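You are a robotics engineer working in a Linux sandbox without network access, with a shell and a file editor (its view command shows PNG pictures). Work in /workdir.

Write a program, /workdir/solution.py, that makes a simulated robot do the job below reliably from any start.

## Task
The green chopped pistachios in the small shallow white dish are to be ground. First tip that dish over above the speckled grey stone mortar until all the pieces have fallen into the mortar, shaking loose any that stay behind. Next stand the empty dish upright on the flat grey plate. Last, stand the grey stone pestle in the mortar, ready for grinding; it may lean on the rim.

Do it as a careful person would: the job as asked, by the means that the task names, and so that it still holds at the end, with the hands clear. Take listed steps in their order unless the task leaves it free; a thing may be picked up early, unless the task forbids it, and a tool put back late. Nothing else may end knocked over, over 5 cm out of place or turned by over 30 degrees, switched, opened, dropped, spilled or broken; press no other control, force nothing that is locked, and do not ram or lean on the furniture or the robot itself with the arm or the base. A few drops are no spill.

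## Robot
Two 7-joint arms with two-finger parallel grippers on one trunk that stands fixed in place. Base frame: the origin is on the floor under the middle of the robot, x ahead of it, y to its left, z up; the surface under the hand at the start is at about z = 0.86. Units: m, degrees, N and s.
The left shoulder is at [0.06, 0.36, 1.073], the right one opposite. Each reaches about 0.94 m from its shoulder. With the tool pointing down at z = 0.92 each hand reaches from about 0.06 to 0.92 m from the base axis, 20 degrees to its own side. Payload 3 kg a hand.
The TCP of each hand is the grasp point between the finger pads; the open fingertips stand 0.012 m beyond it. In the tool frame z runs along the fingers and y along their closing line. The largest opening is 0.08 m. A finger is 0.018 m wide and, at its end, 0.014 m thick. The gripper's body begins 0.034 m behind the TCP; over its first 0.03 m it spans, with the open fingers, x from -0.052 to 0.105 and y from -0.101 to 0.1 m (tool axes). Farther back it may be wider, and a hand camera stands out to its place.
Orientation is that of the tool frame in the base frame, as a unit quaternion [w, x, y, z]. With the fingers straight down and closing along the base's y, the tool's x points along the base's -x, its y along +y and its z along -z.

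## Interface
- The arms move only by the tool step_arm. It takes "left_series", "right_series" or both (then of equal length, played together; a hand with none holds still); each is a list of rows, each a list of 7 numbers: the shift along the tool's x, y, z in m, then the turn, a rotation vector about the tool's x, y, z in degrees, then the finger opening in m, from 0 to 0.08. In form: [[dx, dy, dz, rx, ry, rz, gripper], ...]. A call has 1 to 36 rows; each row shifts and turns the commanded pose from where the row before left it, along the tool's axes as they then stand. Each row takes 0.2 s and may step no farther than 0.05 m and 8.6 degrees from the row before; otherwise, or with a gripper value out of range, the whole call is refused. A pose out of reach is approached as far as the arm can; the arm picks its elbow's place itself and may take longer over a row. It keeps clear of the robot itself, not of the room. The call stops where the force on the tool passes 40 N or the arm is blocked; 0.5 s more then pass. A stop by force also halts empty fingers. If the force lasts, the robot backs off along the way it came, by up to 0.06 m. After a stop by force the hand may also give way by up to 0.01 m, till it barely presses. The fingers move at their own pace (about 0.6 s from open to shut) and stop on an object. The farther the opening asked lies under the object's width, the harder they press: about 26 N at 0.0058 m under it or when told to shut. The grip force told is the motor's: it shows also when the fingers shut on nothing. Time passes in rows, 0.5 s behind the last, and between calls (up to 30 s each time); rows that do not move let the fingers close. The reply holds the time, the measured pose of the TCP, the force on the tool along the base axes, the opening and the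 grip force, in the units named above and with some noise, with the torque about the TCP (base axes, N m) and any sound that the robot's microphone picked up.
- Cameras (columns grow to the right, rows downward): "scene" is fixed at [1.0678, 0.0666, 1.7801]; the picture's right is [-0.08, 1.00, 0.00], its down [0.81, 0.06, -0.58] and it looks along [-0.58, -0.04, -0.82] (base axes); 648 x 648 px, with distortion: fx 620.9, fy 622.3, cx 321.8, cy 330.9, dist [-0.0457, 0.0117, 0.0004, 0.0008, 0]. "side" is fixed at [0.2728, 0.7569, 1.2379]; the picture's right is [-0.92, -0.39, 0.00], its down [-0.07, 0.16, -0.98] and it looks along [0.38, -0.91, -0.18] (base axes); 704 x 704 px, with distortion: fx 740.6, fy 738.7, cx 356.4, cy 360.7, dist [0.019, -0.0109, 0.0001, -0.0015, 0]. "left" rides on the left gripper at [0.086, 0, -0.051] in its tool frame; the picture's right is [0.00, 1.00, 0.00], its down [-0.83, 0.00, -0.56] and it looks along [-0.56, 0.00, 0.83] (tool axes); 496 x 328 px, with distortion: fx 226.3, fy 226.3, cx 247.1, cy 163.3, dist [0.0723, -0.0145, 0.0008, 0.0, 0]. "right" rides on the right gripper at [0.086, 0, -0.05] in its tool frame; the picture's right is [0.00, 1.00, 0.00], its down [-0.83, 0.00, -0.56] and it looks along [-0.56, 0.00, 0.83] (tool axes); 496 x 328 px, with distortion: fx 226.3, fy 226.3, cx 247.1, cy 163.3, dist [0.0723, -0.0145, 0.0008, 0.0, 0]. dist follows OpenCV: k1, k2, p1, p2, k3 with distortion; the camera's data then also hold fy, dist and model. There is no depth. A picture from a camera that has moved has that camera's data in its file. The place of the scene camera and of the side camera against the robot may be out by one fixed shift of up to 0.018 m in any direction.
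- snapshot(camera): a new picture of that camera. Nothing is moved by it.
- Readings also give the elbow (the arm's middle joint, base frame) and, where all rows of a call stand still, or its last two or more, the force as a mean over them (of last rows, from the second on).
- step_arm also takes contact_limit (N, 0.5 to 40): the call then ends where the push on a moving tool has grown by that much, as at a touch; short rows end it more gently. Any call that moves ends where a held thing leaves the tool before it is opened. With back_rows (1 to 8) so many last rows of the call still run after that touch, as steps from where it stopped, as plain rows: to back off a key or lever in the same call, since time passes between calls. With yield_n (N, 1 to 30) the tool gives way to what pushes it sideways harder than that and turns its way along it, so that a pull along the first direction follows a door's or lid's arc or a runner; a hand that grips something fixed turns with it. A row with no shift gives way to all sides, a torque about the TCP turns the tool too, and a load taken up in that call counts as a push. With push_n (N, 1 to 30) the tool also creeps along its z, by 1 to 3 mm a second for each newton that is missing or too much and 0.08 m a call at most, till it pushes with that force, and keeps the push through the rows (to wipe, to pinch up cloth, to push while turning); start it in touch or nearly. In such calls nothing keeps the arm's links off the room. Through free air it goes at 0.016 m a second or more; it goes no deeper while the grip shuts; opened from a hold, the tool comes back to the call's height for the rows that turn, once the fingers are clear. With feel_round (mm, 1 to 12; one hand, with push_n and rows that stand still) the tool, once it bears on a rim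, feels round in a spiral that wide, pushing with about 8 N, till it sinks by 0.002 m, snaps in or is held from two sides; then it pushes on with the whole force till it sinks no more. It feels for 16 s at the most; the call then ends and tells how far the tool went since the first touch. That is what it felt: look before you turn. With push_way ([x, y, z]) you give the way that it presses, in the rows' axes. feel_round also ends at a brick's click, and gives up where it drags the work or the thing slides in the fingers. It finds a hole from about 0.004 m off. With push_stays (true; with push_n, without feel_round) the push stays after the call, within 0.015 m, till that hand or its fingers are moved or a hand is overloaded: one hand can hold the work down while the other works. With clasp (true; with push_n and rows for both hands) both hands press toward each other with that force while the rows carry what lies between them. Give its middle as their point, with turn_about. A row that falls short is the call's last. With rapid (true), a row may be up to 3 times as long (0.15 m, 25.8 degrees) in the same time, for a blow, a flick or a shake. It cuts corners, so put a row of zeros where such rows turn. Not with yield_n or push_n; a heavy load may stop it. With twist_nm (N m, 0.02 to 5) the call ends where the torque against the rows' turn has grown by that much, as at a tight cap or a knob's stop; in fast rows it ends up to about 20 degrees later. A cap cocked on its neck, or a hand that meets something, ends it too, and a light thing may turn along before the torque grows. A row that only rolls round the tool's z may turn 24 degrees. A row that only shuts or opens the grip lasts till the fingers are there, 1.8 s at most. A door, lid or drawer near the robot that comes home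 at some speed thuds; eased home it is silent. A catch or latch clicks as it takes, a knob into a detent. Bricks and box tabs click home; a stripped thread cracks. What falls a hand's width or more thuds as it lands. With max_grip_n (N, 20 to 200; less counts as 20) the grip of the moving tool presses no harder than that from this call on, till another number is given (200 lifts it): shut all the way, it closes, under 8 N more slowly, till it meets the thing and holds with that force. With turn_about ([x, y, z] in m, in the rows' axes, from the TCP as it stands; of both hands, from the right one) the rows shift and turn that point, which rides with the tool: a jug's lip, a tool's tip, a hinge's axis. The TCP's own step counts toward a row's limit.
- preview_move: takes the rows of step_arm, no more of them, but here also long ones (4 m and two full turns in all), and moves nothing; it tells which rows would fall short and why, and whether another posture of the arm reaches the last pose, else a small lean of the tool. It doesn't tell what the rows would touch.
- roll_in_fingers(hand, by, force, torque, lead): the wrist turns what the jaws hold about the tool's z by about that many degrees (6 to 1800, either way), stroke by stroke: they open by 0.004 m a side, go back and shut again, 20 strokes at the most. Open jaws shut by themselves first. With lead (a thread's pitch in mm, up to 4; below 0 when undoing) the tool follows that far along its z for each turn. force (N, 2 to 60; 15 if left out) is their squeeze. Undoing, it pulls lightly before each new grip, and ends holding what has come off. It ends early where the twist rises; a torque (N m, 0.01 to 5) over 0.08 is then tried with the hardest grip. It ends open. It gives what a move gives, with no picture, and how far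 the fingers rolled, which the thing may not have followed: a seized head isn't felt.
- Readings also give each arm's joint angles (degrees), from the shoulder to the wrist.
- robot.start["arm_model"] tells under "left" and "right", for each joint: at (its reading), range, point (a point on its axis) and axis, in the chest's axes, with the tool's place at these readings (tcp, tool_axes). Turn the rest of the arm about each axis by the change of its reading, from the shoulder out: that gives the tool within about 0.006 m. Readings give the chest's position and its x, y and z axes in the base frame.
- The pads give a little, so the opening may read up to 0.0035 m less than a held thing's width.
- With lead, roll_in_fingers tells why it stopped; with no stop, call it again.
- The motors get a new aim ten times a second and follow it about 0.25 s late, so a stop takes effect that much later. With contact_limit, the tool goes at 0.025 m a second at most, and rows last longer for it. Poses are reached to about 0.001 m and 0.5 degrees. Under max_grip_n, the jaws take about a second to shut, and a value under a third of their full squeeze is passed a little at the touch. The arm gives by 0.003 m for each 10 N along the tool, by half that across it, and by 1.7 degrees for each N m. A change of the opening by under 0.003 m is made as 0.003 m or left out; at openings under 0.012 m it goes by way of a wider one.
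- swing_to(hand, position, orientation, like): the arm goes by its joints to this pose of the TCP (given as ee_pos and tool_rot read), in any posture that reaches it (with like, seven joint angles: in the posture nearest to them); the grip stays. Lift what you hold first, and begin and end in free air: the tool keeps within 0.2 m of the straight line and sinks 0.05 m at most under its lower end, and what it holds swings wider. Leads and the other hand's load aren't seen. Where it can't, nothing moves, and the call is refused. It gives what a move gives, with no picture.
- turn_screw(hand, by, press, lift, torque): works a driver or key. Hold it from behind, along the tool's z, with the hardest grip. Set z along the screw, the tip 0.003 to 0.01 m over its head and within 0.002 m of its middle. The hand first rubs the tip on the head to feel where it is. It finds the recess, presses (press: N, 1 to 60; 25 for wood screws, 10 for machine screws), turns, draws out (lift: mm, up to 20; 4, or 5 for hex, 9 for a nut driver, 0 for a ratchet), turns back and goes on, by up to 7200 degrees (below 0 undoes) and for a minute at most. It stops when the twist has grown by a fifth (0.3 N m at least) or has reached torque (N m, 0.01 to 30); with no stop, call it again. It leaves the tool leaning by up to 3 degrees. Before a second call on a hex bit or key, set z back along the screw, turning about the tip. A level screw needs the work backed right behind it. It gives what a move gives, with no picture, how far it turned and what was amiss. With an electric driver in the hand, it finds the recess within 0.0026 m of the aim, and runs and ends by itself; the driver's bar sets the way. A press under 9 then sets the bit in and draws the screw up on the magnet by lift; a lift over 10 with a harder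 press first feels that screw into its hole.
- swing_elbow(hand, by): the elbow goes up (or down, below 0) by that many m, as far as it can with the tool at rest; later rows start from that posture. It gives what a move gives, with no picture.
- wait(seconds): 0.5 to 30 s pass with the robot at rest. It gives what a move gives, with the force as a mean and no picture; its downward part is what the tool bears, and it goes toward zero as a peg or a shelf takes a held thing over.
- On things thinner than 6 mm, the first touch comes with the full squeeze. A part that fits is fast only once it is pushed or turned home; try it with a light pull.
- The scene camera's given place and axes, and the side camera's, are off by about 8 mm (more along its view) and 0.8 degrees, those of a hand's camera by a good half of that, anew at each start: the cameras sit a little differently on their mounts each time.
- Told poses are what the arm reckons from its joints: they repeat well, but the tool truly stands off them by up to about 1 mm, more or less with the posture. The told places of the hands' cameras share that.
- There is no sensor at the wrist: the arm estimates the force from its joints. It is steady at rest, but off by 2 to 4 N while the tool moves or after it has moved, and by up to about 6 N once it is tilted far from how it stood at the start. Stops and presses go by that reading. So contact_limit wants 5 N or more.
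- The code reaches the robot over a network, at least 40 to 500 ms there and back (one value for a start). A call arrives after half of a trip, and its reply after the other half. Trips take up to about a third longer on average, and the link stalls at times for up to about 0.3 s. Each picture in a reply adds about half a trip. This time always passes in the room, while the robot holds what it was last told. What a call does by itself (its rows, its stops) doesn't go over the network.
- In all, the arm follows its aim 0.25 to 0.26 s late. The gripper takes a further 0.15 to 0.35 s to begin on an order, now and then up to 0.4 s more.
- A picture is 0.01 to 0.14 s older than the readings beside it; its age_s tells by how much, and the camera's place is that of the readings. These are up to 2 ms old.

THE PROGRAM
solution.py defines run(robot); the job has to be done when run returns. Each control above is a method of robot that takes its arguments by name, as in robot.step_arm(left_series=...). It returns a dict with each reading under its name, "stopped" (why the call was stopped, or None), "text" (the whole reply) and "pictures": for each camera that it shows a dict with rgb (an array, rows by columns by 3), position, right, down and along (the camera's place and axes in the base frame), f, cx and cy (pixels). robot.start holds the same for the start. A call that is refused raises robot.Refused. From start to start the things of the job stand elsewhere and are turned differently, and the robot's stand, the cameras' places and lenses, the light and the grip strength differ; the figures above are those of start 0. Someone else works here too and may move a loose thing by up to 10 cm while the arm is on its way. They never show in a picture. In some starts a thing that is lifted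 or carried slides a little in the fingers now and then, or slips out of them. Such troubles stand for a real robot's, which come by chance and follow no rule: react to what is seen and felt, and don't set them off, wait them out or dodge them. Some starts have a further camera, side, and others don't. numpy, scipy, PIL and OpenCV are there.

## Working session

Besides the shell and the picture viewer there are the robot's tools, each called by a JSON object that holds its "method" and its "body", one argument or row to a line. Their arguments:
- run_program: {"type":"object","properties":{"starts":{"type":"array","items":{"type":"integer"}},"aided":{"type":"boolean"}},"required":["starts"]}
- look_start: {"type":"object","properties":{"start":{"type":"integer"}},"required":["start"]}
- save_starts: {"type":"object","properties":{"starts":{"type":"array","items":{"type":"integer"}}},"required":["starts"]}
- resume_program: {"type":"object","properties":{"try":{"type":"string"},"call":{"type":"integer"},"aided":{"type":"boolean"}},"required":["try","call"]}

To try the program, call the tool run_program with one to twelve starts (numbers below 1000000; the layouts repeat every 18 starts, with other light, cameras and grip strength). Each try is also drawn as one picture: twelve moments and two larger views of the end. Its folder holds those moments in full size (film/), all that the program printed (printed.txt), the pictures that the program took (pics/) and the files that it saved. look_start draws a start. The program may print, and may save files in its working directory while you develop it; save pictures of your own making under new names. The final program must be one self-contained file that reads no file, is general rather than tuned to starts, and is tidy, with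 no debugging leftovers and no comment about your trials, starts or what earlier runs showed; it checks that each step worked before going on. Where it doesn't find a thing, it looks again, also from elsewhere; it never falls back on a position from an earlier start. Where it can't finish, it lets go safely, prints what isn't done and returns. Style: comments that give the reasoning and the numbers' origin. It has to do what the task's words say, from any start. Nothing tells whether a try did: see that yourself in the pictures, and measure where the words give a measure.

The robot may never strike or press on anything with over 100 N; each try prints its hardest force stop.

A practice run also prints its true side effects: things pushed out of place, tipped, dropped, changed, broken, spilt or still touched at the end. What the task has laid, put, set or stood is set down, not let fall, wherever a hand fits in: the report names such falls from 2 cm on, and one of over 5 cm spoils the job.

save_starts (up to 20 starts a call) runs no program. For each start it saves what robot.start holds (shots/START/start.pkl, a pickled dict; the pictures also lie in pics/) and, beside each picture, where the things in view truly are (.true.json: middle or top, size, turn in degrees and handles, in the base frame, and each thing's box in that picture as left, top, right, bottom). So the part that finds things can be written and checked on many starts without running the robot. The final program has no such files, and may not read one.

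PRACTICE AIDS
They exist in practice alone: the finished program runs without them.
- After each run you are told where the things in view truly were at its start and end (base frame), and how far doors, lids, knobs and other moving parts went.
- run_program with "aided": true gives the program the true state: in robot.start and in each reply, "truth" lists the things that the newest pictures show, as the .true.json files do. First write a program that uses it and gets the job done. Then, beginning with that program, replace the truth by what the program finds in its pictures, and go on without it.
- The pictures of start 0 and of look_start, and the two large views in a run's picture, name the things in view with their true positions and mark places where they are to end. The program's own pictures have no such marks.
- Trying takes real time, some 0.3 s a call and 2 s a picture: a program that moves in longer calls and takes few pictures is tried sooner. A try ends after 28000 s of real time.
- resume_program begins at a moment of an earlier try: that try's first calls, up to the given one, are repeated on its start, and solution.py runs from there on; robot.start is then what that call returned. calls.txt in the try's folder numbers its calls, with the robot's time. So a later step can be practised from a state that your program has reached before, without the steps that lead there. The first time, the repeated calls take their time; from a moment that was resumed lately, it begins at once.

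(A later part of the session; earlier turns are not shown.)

View /workdir/pics/a.png

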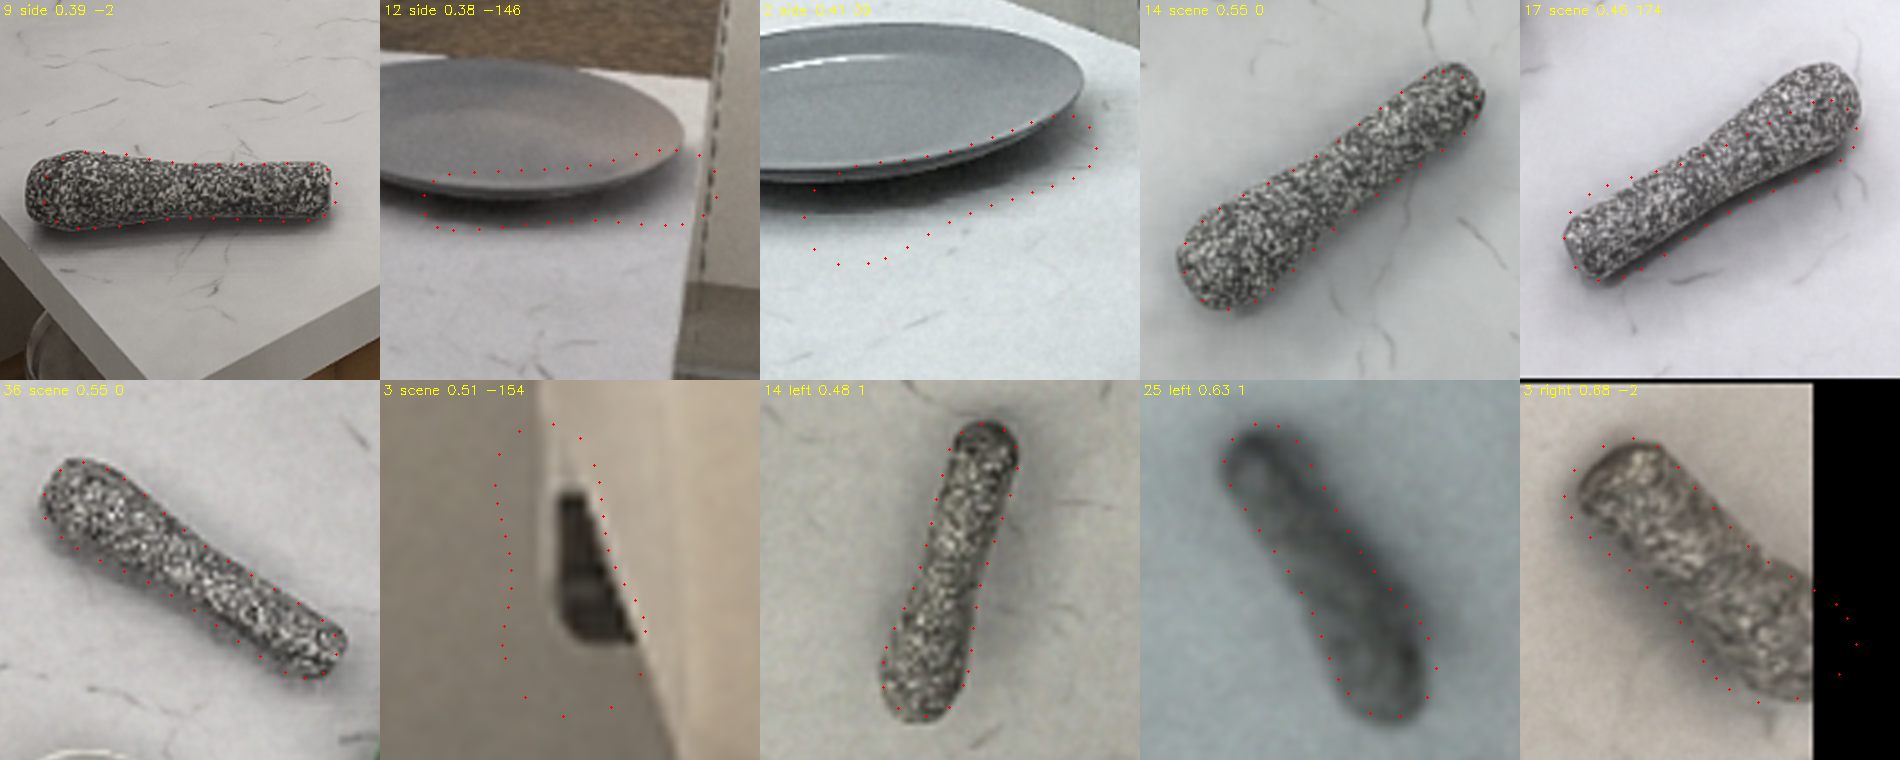

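```bash
cd /workdir; ls -la . src dev runs; cat src/a_head.py
```

```text
.:
total 52
drwxr-xr-x  8 agent agent 4096 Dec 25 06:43 .
drwxr-xr-x 22 root  root  4096 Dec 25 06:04 ..
-rw-r--r--  1 agent agent  758 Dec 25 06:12 crops.py
drwxr-xr-x  2 agent agent 4096 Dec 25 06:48 dev
drwxr-xr-x  2 agent agent 4096 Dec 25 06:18 pics
drwxr-xr-x  5 agent agent 4096 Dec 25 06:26 runs
drwxr-xr-x 60 agent agent 4096 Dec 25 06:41 shots
-rw-r--r--  1 agent agent 4245 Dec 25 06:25 solution.py
drwxr-xr-x  2 agent agent 4096 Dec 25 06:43 src
drwxr-xr-x  3 agent agent 4096 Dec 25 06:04 start0
-rw-r--r--  1 agent agent  689 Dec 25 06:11 summ.py

dev:
total 64
drwxr-xr-x 2 agent agent 4096 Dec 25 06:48 .
drwxr-xr-x 8 agent agent 4096 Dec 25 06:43 ..
-rw-r--r-- 1 agent agent  852 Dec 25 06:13 common.py
-rw-r--r-- 1 agent agent 1738 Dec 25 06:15 e1.py
-rw-r--r-- 1 agent agent 2339 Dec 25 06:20 e2.py
-rw-r--r-- 1 agent agent 1751 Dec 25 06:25 e3.py
-rw-r--r-- 1 agent agent  933 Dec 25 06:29 feat.py
-rw-r--r-- 1 agent agent 1135 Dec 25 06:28 fing.py
-rw-r--r-- 1 agent agent 2494 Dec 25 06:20 lib0.py
-rw-r--r-- 1 agent agent  632 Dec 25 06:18 mont.py
-rw-r--r-- 1 agent agent 1017 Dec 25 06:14 prof.py
-rw-r--r-- 1 agent agent  392 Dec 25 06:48 t1.py
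-rw-r--r-- 1 agent agent 1103 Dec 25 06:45 tfind.py
-rw-r--r-- 1 agent agent  877 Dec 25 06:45 tfind2.py
-rw-r--r-- 1 agent agent  484 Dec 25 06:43 tpad.py
-rw-r--r-- 1 agent agent 1064 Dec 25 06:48 tv.py

runs:
total 20
drwxr-xr-x 5 agent agent 4096 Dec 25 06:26 .
drwxr-xr-x 8 agent agent 4096 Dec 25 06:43 ..
drwxr-xr-x 4 agent agent 4096 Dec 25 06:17 002_start0
drwxr-xr-x 4 agent agent 4096 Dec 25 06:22 003_start0
drwxr-xr-x 4 agent agent 4096 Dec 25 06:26 004_start8

src:
total 28
drwxr-xr-x 2 agent agent  4096 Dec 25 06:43 .
drwxr-xr-x 8 agent agent  4096 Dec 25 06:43 ..
-rw-r--r-- 1 agent agent  3314 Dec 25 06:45 a_head.py
-rw-r--r-- 1 agent agent 14539 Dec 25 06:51 b_vision.py
"""Tip the pistachios into the mortar, stand the dish on the plate, stand the pestle in the mortar.

The things are found by fitting their known shapes to the pictures.  Every move is chosen among many
candidates by a model of the arm, and every step is checked by sight or touch before the next begins.
Lengths are in m, angles in degrees, places in the base frame unless said otherwise.
"""
import itertools
from functools import cached_property

import cv2
import numpy as np
from scipy import ndimage
from scipy.spatial.transform import Rotation

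# ---------------------------------------------------------------- the things, as measured in pictures

TABLE = 0.86                                    # height of the table top, from the robot's data
AREA = ((0.35, 1.10), (-0.62, 0.62))            # x and y range of the table top that the hands reach
DISH_R, DISH_H = 0.0413, 0.0295                 # crest of the dish's rim: radius, height over its foot
DISH_FOOT_R = 0.025
DISH_WALL = 16                                  # the upper wall leans outward by this much
MORTAR_R, MORTAR_H, MORTAR_BORE = 0.065, 0.090, 0.051
MORTAR_FLOOR = 0.024                            # inner floor over the table
MORTAR_RINGS = np.array([(0.0635, 0.087), (0.0625, 0.058), (0.0555, 0.036), (0.041, 0.002)])  # (radius, height)
PLATE_R, PLATE_H, PLATE_FLOOR = 0.099, 0.019, 0.009
PESTLE_LEN = 0.151
# The pestle as a chain of balls: (distance from the thick tip, radius).
PESTLE_BALLS = np.array([(0.019, 0.0190), (0.028, 0.0193), (0.040, 0.0180), (0.052, 0.0160), (0.064, 0.0143),
                         (0.076, 0.0135), (0.088, 0.0135), (0.100, 0.0138), (0.112, 0.0142), (0.124, 0.0146),
                         (0.137, 0.0143)])
BULB = PESTLE_BALLS[0, 0]                       # the thick end is a ball of this radius
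PESTLE_SLOPE = -0.042                           # a lying pestle's axis sinks so much per m toward the thin end

PAD = (0.009, 0.0108, -0.0042, 0.0095)          # a dark finger pad: half width, z of its tip and back, thickness

UP = np.array([0.0, 0.0, 1.0])


# ---------------------------------------------------------------- geometry

def unit(v):
    return v / np.maximum(np.linalg.norm(v, axis=-1, keepdims=True), 1e-9)


def dot(a, b):
    return np.sum(a * b, axis=-1, keepdims=True)


def heading(angle):
    """Level unit vector(s) at this angle from the base's x."""
    a = np.radians(angle)
    return np.stack([np.cos(a), np.sin(a), np.zeros_like(a)], -1)


def bearing(v):
    return np.degrees(np.arctan2(v[..., 1], v[..., 0]))


def turn(axis, angle):
    """Rotation matrix (or matrices) about an axis."""
    return Rotation.from_rotvec(unit(np.asarray(axis, float)) * np.radians(angle)[..., None]).as_matrix()


def angle_between(a, b):
    return np.degrees(np.arccos(np.clip(dot(unit(a), unit(b))[..., 0], -1, 1)))


def on_table(xy, height=0.0):
    xy = np.asarray(xy, float)[..., :2]
    return np.concatenate([xy, np.full(xy.shape[:-1] + (1,), TABLE + height)], -1)


def apart(a, b):
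    """Level distance."""
    return np.linalg.norm(np.asarray(a)[..., :2] - np.asarray(b)[..., :2], axis=-1)


def lattice(*axes):
    return np.stack(np.meshgrid(*axes, indexing='ij'), -1).reshape(-1, len(axes))


def ramp(x, zero, one):
    return np.clip((x - zero) / (one - zero), 0, 1)
```

```bash
cd /workdir; cat src/b_vision.py
```

```text
# ---------------------------------------------------------------- pictures

def blur(image, sigma):
    return cv2.GaussianBlur(image, (0, 0), sigma)


class View:
    """A picture with its camera, and the maps that the shape fits sample.

    Brightness and colour are taken as logarithms, so that differences are ratios and hold in any light.
    """

    def __init__(self, picture, shift=0.0):
        self.eye = np.array(picture['position'], float) + shift
        self.axes = np.array([picture['right'], picture['down'], picture['along']], float)
        self.focal = np.array([picture['f'], picture.get('fy', picture['f'])])
        self.centre = np.array([picture['cx'], picture['cy']])
        self.dist = picture.get('dist', np.zeros(5))
        self.rgb = picture['rgb'].astype(np.float32)
        self.clear = np.ones(self.rgb.shape[:2], np.uint8)

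    def project(self, points):
        """Pixels (column, row) of points; those behind or far beside the camera land outside the picture."""
        local = (points - self.eye) @ self.axes.T
        x, y = np.moveaxis(local[..., :2] / np.maximum(local[..., 2:], 1e-4), -1, 0)
        k1, k2, p1, p2, k3 = self.dist
        r2 = np.minimum(x * x + y * y, 2.5)       # the lens polynomial holds only about as far as the corners
        gain = 1 + r2 * (k1 + r2 * (k2 + r2 * k3))
        bent = np.stack([x * gain + 2 * p1 * x * y + p2 * (r2 + 2 * np.minimum(x * x, r2)),
                         y * gain + 2 * p2 * x * y + p1 * (r2 + 2 * np.minimum(y * y, r2))], -1)
        bent[(x * x + y * y > 2.5) | (local[..., 2] < 0.01)] = -9
        return bent * self.focal + self.centre

    def sample(self, points, *maps):
        """For each point: whether it is in clear view, and the value of each map there."""
        where = np.moveaxis(self.project(points), -1, 0)[::-1]
        seen = ndimage.map_coordinates(self.clear, where, order=0) > 0
        return [seen] + [ndimage.map_coordinates(m, where, order=1) for m in maps]

    def hide(self, corners):
        """Leave out what the convex body with these corners covers."""
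        pixels = self.project(corners)
        pixels = pixels[np.abs(pixels - self.centre).max(1) < 8 * self.focal[0]]
        if len(pixels) > 2:
            cv2.fillConvexPoly(self.clear, cv2.convexHull(np.round(pixels).astype(np.int32)), 0)

    def pixel(self, points):
        """Size of a pixel at these points."""
        return np.linalg.norm(points - self.eye, axis=-1, keepdims=True) / self.focal[0]

    @cached_property
    def raw(self):
        return np.log(self.rgb.mean(2) + 20)       # the offset keeps the grain of dark parts small

    @cached_property
    def light(self):
        return blur(self.raw, 0.8)

    @cached_property
    def even(self):
        """Brightness with the speckle evened out and the edges kept."""
        return blur(cv2.medianBlur(self.raw, 5), 0.6)

    @cached_property
    def tint(self):
        """log(green/red) and log(green/blue), against the picture's bright, pale parts (marble, robot)."""
        red, green, blue = np.moveaxis(np.log(blur(self.rgb, 1.0) + 12), -1, 0)
        tint = np.stack([green - red, green - blue])
        pale = (self.light > np.percentile(self.light, 70)) & (np.abs(tint).max(0) < 0.3)
        return tint - (np.median(tint[:, pale], axis=1)[:, None, None] if pale.any() else 0)

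    @cached_property
    def grey(self):
        return ramp(np.abs(self.tint).max(0), 0.24, 0.14)

    @cached_property
    def green(self):
        """Pistachio colour: yellowish green, unlike both the pure green ramekin and the yellow foods."""
        over_red, over_blue = self.tint
        return ramp(over_blue, 0.15, 0.3) * ramp(over_red, 0.0, 0.06) * ramp(over_red / np.maximum(over_blue, 0.1), 0.8, 0.55)

    @cached_property
    def stone(self):
        """Grey speckle: brightness that changes in every direction, which an edge or a shadow does not."""
        gx, gy = cv2.Sobel(self.light, -1, 1, 0) / 8, cv2.Sobel(self.light, -1, 0, 1) / 8
        xx, yy, xy = blur(gx * gx, 2), blur(gy * gy, 2), blur(gx * gy, 2)
        weakest = np.sqrt(np.maximum((xx + yy) / 2 - np.hypot((xx - yy) / 2, xy), 0))
        return ramp(weakest, 0.005, 0.013) * self.grey

    @cached_property
    def plain(self):
        """Grey or white surface without edges; the median passes over the marble's thin veins."""
        detail = cv2.medianBlur(np.abs(self.light - blur(self.raw, 2.5)), 5)
        return ramp(detail, 0.022, 0.010) * self.grey


def share(values, seen):
    """Mean over the points in view; a shape that is mostly hidden counts for less."""
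    return np.sum(values * seen, -1) / np.maximum(seen.sum(-1), 0.85 * seen.shape[-1])


def climb(score, guess, step, rounds):
    """Maximise score(candidates, coarseness) on ever finer lattices; coarseness halves from 1."""
    guess, step = np.array(guess, float), np.array(step, float)
    offsets = lattice(*[range(-2, 3) if len(guess) <= 3 else range(-1, 2)] * len(guess))
    offsets = offsets[np.argsort(np.abs(offsets).sum(1), kind='stable')]      # a tie stays put
    for coarse in 0.5 ** np.arange(rounds):
        for _ in range(4):
            candidates = guess + offsets * step * coarse
            values = score(candidates, coarse)
            guess = candidates[values.argmax()]
            if np.abs(offsets[values.argmax()]).max() < np.abs(offsets).max():
                break
    return guess, values.max()


def search(score, candidates, step, rounds, tries=3, spacing=0.04):
    """Climb from the best few candidates that lie apart; gives the best fit and its score."""
    values = np.concatenate([score(part, 1.0) for part in np.array_split(candidates, len(candidates) // 2000 + 1)])
    fits = []
    for _ in range(tries):
        best = candidates[values.argmax()]
        fits.append(climb(score, best, step, rounds))
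        values[apart(candidates, best) < spacing] = -np.inf
    return max(fits, key=lambda fit: fit[1])


def places(step, near=None, within=0.0):
    """Lattice of (x, y) over the whole table, or round a place."""
    if near is None:
        return lattice(*[np.arange(low, high, step) for low, high in AREA])
    span = np.arange(-within, within + step / 2, step)
    return np.asarray(near)[:2] + lattice(span, span)


def across(view, points, normals, width, *maps):
    """Each map's values a width (at least 1.3 pixels) inside and outside an outline."""
    reach = normals * np.maximum(width, 1.3 * view.pixel(points))
    inner, outer = view.sample(points - reach, *maps), view.sample(points + reach, *maps)
    return [inner[0] & outer[0]] + inner[1:] + outer[1:]


def circle(view, centres, axes, radius, count):
    """Points of circles, with their outward normals as the camera sees them."""
    first = unit(np.cross(axes, [0.6, 0.8, 0.01]))[..., None, :]
    second = np.cross(axes[..., None, :], first)
    angle = np.linspace(0, 2 * np.pi, count, endpoint=False)[:, None]
    spokes = np.cos(angle) * first + np.sin(angle) * second
    points = centres[:, None] + radius * spokes
    normals = unit(np.cross(points - view.eye, np.cross(axes[..., None, :], spokes)))
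    return points, normals * np.sign(dot(normals, spokes))


def stone_score(view, points, normals, core, width):
    """How well speckled stone fills an outline.

    The speckle tells the stone from its shadow but is smeared by some pixels; the edge then places it.
    """
    pixel = view.pixel(points)
    seen, inner, outer = across(view, points, normals, width, view.even)
    edge = share(np.tanh((outer - inner) / 0.3), seen)
    seen, stone, light = view.sample(np.concatenate([core, points - normals * (width + 2 * pixel)], 1), view.stone, view.even)
    filled = share(stone, seen)
    shade = np.sum(light * seen, 1, keepdims=True) / np.maximum(seen.sum(1, keepdims=True), 1)
    seen, stone, light, grey = view.sample(points + normals * (width + 5 * pixel), view.stone, view.even, view.grey)
    free = share((1 - stone) * (0.4 + 0.6 * grey * ramp(light - shade, 0.0, 0.2)), seen)
    return (0.4 + 0.6 * edge) * (0.15 + 0.85 * filled) * free


def mortar_score(view, xy, width):
    foot = on_table(xy)[:, None]
    sight = unit(foot + UP * 0.06 - view.eye)
    side = unit(np.cross(sight, UP) + 1e-6)
    angle = np.linspace(0.05, 2 * np.pi + 0.05, 36, endpoint=False)[:, None]
    normals = np.cos(angle) * side + np.sin(angle) * np.cross(side, sight)
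    for _ in range(2):
        # The outline in each direction is the ring that reaches out farthest; the second pass adds perspective.
        level = normals * [1, 1, 0]
        ring = MORTAR_RINGS[np.argmax(np.linalg.norm(level, axis=-1, keepdims=True) * MORTAR_RINGS[:, 0]
                                      + normals[..., 2:] * MORTAR_RINGS[:, 1], -1)]
        points = foot + unit(level) * ring[..., :1] + UP * ring[..., 1:]
        ray = unit(points - view.eye)
        normals = unit(normals - ray * dot(normals, ray))
    middle = points.mean(1, keepdims=True)
    core = np.concatenate([middle + (points[:, ::3] - middle) * 0.7, middle + (points[:, 1::6] - middle) * 0.3], 1)
    return stone_score(view, points, normals, core, width)


def pestle_score(view, tips, axes, width):
    """tips: the thick ends; axes: unit vectors toward the thin ends."""
    balls = tips[:, None] + axes[:, None] * PESTLE_BALLS[:, :1]
    side = unit(np.cross(axes[:, None], balls - view.eye))
    lengthwise = unit(np.cross(balls - view.eye, side))
    angle = np.radians([-55, -20, 20, 55])[:, None]
    thick_cap = np.sin(angle) * side[:, :1] - np.cos(angle) * lengthwise[:, :1]
    thin_cap = np.sin(angle) * side[:, -1:] + np.cos(angle) * lengthwise[:, -1:]
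    normals = np.concatenate([side, -side, thick_cap, thin_cap], 1)
    count = len(PESTLE_BALLS)
    ball = list(range(count)) * 2 + [0] * 4 + [count - 1] * 4
    return stone_score(view, balls[:, ball] + normals * PESTLE_BALLS[ball, 1:], normals, balls, width)


def lying_pestle(pose):
    """Thick tip and axis of a pestle that lies at (x, y of its middle, bearing of its thin end)."""
    axis = unit(heading(pose[..., 2]) + UP * PESTLE_SLOPE)
    return on_table(pose, 0.0205) - heading(pose[..., 2]) * PESTLE_LEN / 2, axis


def rim_score(view, centres, axes, width):
    """The dish's rim shows as a line that is brighter than both the shaded inner wall and what lies outside."""
    points, normals = circle(view, centres, axes, DISH_R, 48)
    seen, inner, outer = across(view, points, normals, width + 0.001 + view.pixel(points), view.light)
    _, crest, grey = view.sample(points, view.light, view.grey)
    line = np.clip((crest - inner) / 0.06, -1, 1) + np.clip((crest - outer) / 0.06, -0.5, 1)
    return share(line / 2 * grey, seen)


def plate_score(view, xy, width):
    """A plain grey disc with a sharp edge, darker than the marble beyond its shadow."""
    centres = on_table(xy, PLATE_H)
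    points, normals = circle(view, centres, UP, PLATE_R, 36)
    seen, inner, outer = across(view, points, normals, width, view.light)
    edge = share(np.minimum(np.abs(outer - inner) / 0.1, 1), seen)
    spokes = points - centres[:, None]
    seen_in, plain, inner = view.sample(centres[:, None] + spokes * np.resize([0.85, 0.6, 0.3], 36)[:, None], view.plain, view.light)
    seen_out, grey, outer = view.sample(points + normals * 0.018, view.grey, view.light)
    darker = share(ramp(outer - inner, 0.0, 0.15) * grey, seen_in & seen_out)
    return edge * darker * share(plain, seen_in)


def find_mortar(view, near=None):
    return search(lambda xy, coarse: mortar_score(view, xy, 0.008 * coarse), places(0.016, near, 0.128), (0.008, 0.008), 5)


def find_plate(view, near=None):
    return search(lambda xy, coarse: plate_score(view, xy, 0.009 * coarse), places(0.012, near, 0.132), (0.008, 0.008), 5)


def find_pestle(view, near=None):
    def score(pose, coarse):
        return pestle_score(view, *lying_pestle(pose), 0.005 * coarse)

    spots = places(0.008, near, 0.128)
    seen, stone = view.sample(on_table(spots, 0.017), view.stone)
    spots = spots[seen & (stone > 0.4)]
    if not len(spots):
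        return None, 0.0
    angles = np.arange(0.0, 180, 12)
    poses = np.column_stack([np.repeat(spots, len(angles), 0), np.tile(angles, len(spots))])
    pose, value = search(score, poses, (0.004, 0.004, 5), 4)
    return max((pose, value), climb(score, pose + [0, 0, 180], (0.004, 0.004, 5), 4), key=lambda fit: fit[1])


def find_pistachios(view, near=None):
    """Middle of a patch of pistachio colour as wide as the dish's floor, with nothing coloured round it."""
    def score(xy, _):
        seen, green = view.sample(on_table(xy, 0.011)[:, None] + heading(np.arange(0.0, 3300, 137.5))
                                  * np.linspace(0.004, 0.026, 24)[:, None], view.green)
        seen_round, grey = view.sample(on_table(xy, DISH_H)[:, None] + heading(np.arange(0.0, 360, 20)) * 0.046, view.grey)
        return share(green, seen) * share(grey, seen_round)

    return search(score, places(0.01, near, 0.13), (0.005, 0.005), 3)


def find_dish(view, near, within, base=0.0):
    """The upright dish by its rim; base is the height of what it stands on."""
    return search(lambda xy, coarse: rim_score(view, on_table(xy, base + DISH_H), UP, 0.002 * coarse),
                  places(0.002, near, within), (0.001, 0.001), 3, spacing=0.006)


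def camera_shift(view, tcp, tool, opening):
    """How far a hand's camera sits off its told place, in tool axes, from where it sees the dark finger pads.

    The pads are 0.1 m from the lens, so they show a shift well, and the camera's small turn hardly matters.
    """
    x, tip, back, thick = PAD
    edges = [((x, 0.003, tip), (x, thick - 0.001, tip), (1, 0, 1)), ((-x, 0.003, back), (-x, thick - 0.001, back), (-1, 0, -1)),
             ((x, thick, tip), (x, thick, back), (0, 1, 0)), ((x, thick, back), (-x, thick, back), (0, 1, 0))]
    points = np.concatenate([np.linspace(a, b, 9)[1:-1] for a, b, _ in edges]) + [0, opening / 2, 0]
    normals = np.repeat([unit(np.array(n, float)) for _, _, n in edges], 7, 0)
    points = np.concatenate([points, points * [1, -1, 1]]) @ tool.T + tcp
    normals = np.concatenate([normals, normals * [1, -1, 1]]) @ tool.T

    def score(shifts, coarse):
        seen, inner, outer = across(view, points - (shifts @ tool.T)[:, None], normals, 0.002 * coarse, view.light)
        return share(np.tanh((outer - inner) / 0.5), seen)

    return search(score, lattice(*[np.arange(-0.012, 0.0121, 0.002)] * 3), (0.001,) * 3, 4, spacing=0.004)
```

```bash
cd /workdir; cat dev/lib0.py; cat dev/tv.py; cat dev/common.py; cat dev/e3.py
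```

```text
import numpy as np, cv2, pickle
from scipy.spatial.transform import Rotation as Rot, Slerp
UP=np.array([0,0,1.])
def rot(axis,deg): 
    axis=np.asarray(axis,float); return Rot.from_rotvec(axis/np.linalg.norm(axis)*np.radians(deg)).as_matrix()
def quat2R(q): return Rot.from_quat([q[1],q[2],q[3],q[0]]).as_matrix()
def R2quat(R):
    q=Rot.from_matrix(R).as_quat(); return [float(q[3]),float(q[0]),float(q[1]),float(q[2])]
DOWN=np.diag([-1.,1,-1])
class Bot:
    def __init__(s,robot):
        s.r=robot; s.last=robot.start; s.grip={h:robot.start[h+'_width'] for h in('left','right')}; s.truth={}; s.log=[]; s.take(robot.start)
    def take(s,rep):
        if 'left_ee_pos' in rep: s.last=rep
        for t in rep.get('truth',[]) or []:
            if 'centre' in t: s.truth['dish' if 'dish' in t['name'] else t['name'].split()[-1]]=t
        return rep
    def pose(s,h): return np.array(s.last[h+'_ee_pos']),quat2R(s.last[h+'_tool_rot'])
    def rows(s,h,poses,grip):
        p,R=s.pose(h); out=[]
        for p1,R1 in poses:
            out.append([*map(float,R.T@(p1-p)),*map(float,np.degrees(Rot.from_matrix(R.T@R1).as_rotvec())),float(grip)]); p,R=p1,R1
        return out
    def line(s,a,b,dp=.04,da=7):
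        (p0,R0),(p1,R1)=a,b; rv=Rot.from_matrix(R0.T@R1).as_rotvec()
        n=int(max(1,np.ceil(np.linalg.norm(p1-p0)/dp),np.ceil(np.degrees(np.linalg.norm(rv))/da)))
        return [(p0+(p1-p0)*t,R0@Rot.from_rotvec(rv*t).as_matrix()) for t in np.arange(1,n+1)/n]
    def play(s,h,poses,grip=None,**kw):
        if grip is not None: s.grip[h]=min(grip,.08)
        for i in range(0,len(poses),36):
            rep=s.take(s.r.step_arm(**{h+'_series':s.rows(h,poses[i:i+36],min(s.grip[h],.08))},**kw))
            p,R=s.pose(h); pe,Re=poses[min(i+35,len(poses)-1)]
            print(f"t={rep['t']} {h} p={p} err={np.round((p-pe)*1000,1)} a={np.degrees(Rot.from_matrix(R.T@Re).magnitude()):.1f} w={rep[h+'_width']} gf={rep[h+'_grip_force']} F={rep[h+'_force']} q={rep[h+'_joint angles']} stop={rep['stopped']}")
            if rep["stopped"]: break
        return rep
    def go(s,h,*wps,grip=None,dp=.04,da=7,**kw):
        a=s.pose(h); P=[]
        for b in wps: b=(np.array(b[0],float),b[1]); P+=s.line(a,b,dp,da); a=b
        return s.play(h,P,grip,**kw)
    def snap(s,c,tag=''):
        rep=s.take(s.r.snapshot(camera=c)); s.log.append((tag,c,rep['pictures'][c],dict(s.truth),s.pose('left'),s.pose('right'))); return rep
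    def save(s): pickle.dump(s.log,open('log.pkl','wb'))
import sys,os,time; sys.path.insert(0,'dev')
from common import load,truth
exec(open('src/a_head.py').read()); exec(open('src/b_vision.py').read())
def quat2R(q): return Rotation.from_quat(q[1:]+q[:1]).as_matrix()
S=sorted(map(int,os.listdir('shots')))
import pickle
def crop(v,pts,S=380,mark=True,pad=.65):
    uv=v.project(pts); m=(uv.min(0)+uv.max(0))/2; h=(uv.max(0)-uv.min(0)).max()*pad
    k=S/(2*h); M=np.array([[k,0,S/2-k*m[0]],[0,k,S/2-k*m[1]]])
    im=cv2.warpAffine(v.rgb.astype(np.uint8),M,(S,S),flags=cv2.INTER_CUBIC)
    for p in uv@M[:,:2].T+M[:,2]: cv2.circle(im,tuple(int(round(x)) for x in p),1,(255,0,0),-1)
    return im
def outline(f,*a):
    global stone_score
    keep=stone_score; got=[]
    stone_score=lambda v,p,n,c,w: got.append(p[0])
    f(*a); stone_score=keep; return got[0]
def sheet(ims,cols,out='pics/a.png'):
    while len(ims)%cols: ims.append(ims[0]*0)
    cv2.imwrite(out,np.vstack([np.hstack(ims[i:i+cols]) for i in range(0,len(ims),cols)])[:,:,::-1])
def label(im,t): cv2.putText(im,t,(3,14),0,.45,(255,255,0),1); return im
import numpy as np, cv2, json, pickle
def project(cam,P):
    P=np.asarray(P,float)-np.asarray(cam['position'])
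    z=P@np.asarray(cam['along']); x=P@np.asarray(cam['right'])/z; y=P@np.asarray(cam['down'])/z
    k1,k2,p1,p2,k3=cam.get('dist',np.zeros(5)); r2=x*x+y*y; g=1+k1*r2+k2*r2*r2+k3*r2**3
    xd=x*g+2*p1*x*y+p2*(r2+2*x*x); yd=y*g+p1*(r2+2*y*y)+2*p2*x*y
    return np.stack([cam['f']*xd+cam['cx'],cam.get('fy',cam['f'])*yd+cam['cy']],-1)
def load(s): return pickle.load(open(f'/workdir/shots/{s}/start.pkl','rb'))
def truth(s):
    th={}
    for c in ['scene','left','right','side']:
        try: T=json.load(open(f'/workdir/shots/{s}/pics/000_{c}.true.json'))['things']
        except FileNotFoundError: continue
        for t in T:
            if 'centre' in t: th[t['name'].split()[-1] if 'dish' not in t['name'] else 'dish']=t
    return th
def run(robot):
    b=Bot(robot); T=dict(b.truth)
    m=np.array(T['mortar']['centre'])
    b.go('right',([m[0]-.02,m[1]-.33,1.12],rot([0,0,1],90)@DOWN@rot([0,1,0],-12)))
    P=b.truth['pestle']; c=np.array(P['centre']); a=np.array(P['handles'][0])-c; a[2]=0; a/=np.linalg.norm(a)
    x=a; z=-UP; R0=np.c_[x,np.cross(z,x),z]; R=rot(np.cross(UP,a),8)@R0
    tcp=c+a*.033; tcp[2]=.877
    r=robot.preview_move(left_series=b.rows('left',[(tcp+UP*.1,R),(tcp,R),(tcp+[.4,0,0],R),(tcp+UP*.2,rot(UP,179)@R)],.08)); print(r)
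    r=robot.preview_move(left_series=b.rows('left',[(tcp+UP*.1,R),(tcp,R)],.08)); print(r)
    b.go('left',(tcp+UP*.13,R),grip=.06); b.snap('left')
    b.go('left',(tcp+UP*.04,R)); b.snap('left')
    b.go('left',(tcp,R),dp=.01); b.play('left',[b.pose('left')],grip=0); b.snap('left');print(b.truth['pestle']); print(robot.wait(seconds=.5)['left_force'])
    b.go('left',(tcp+UP*.04,R),dp=.008); b.snap('left'); print(b.truth['pestle']);print(robot.wait(seconds=.5)['left_force'])
    b.go('left',(tcp+UP*.18,R),dp=.02); b.snap('right'); print(b.truth['pestle'])
    bulb=c-a*.056
    Q=rot(np.cross(a,UP),56)
    for dz in (.10,.03):
        B=np.array([m[0],m[1],.9045+dz])
        b.go('left',(B+Q@(tcp-bulb),Q@R),dp=.02,da=5); b.snap('left'); b.snap('right');print(b.truth['pestle'],B+Q@(c-bulb))
    B=np.array([m[0],m[1],.9045-.01])
    b.go('left',(B+Q@(tcp-bulb),Q@R),dp=.004,contact_limit=6); b.snap('left'); b.snap('right');print(b.truth['pestle'],B+Q@(tcp-bulb))
    b.play('left',[b.pose('left')],grip=.045); b.snap('right');print(b.truth['pestle'])
    p,R=b.pose('left'); b.go('left',(p-R[:,2]*.06,R),(p-R[:,2]*.06+UP*.1,R),dp=.015); b.snap('left'); b.snap('right'); b.snap('scene');print(b.truth['pestle'])
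    b.save()
```

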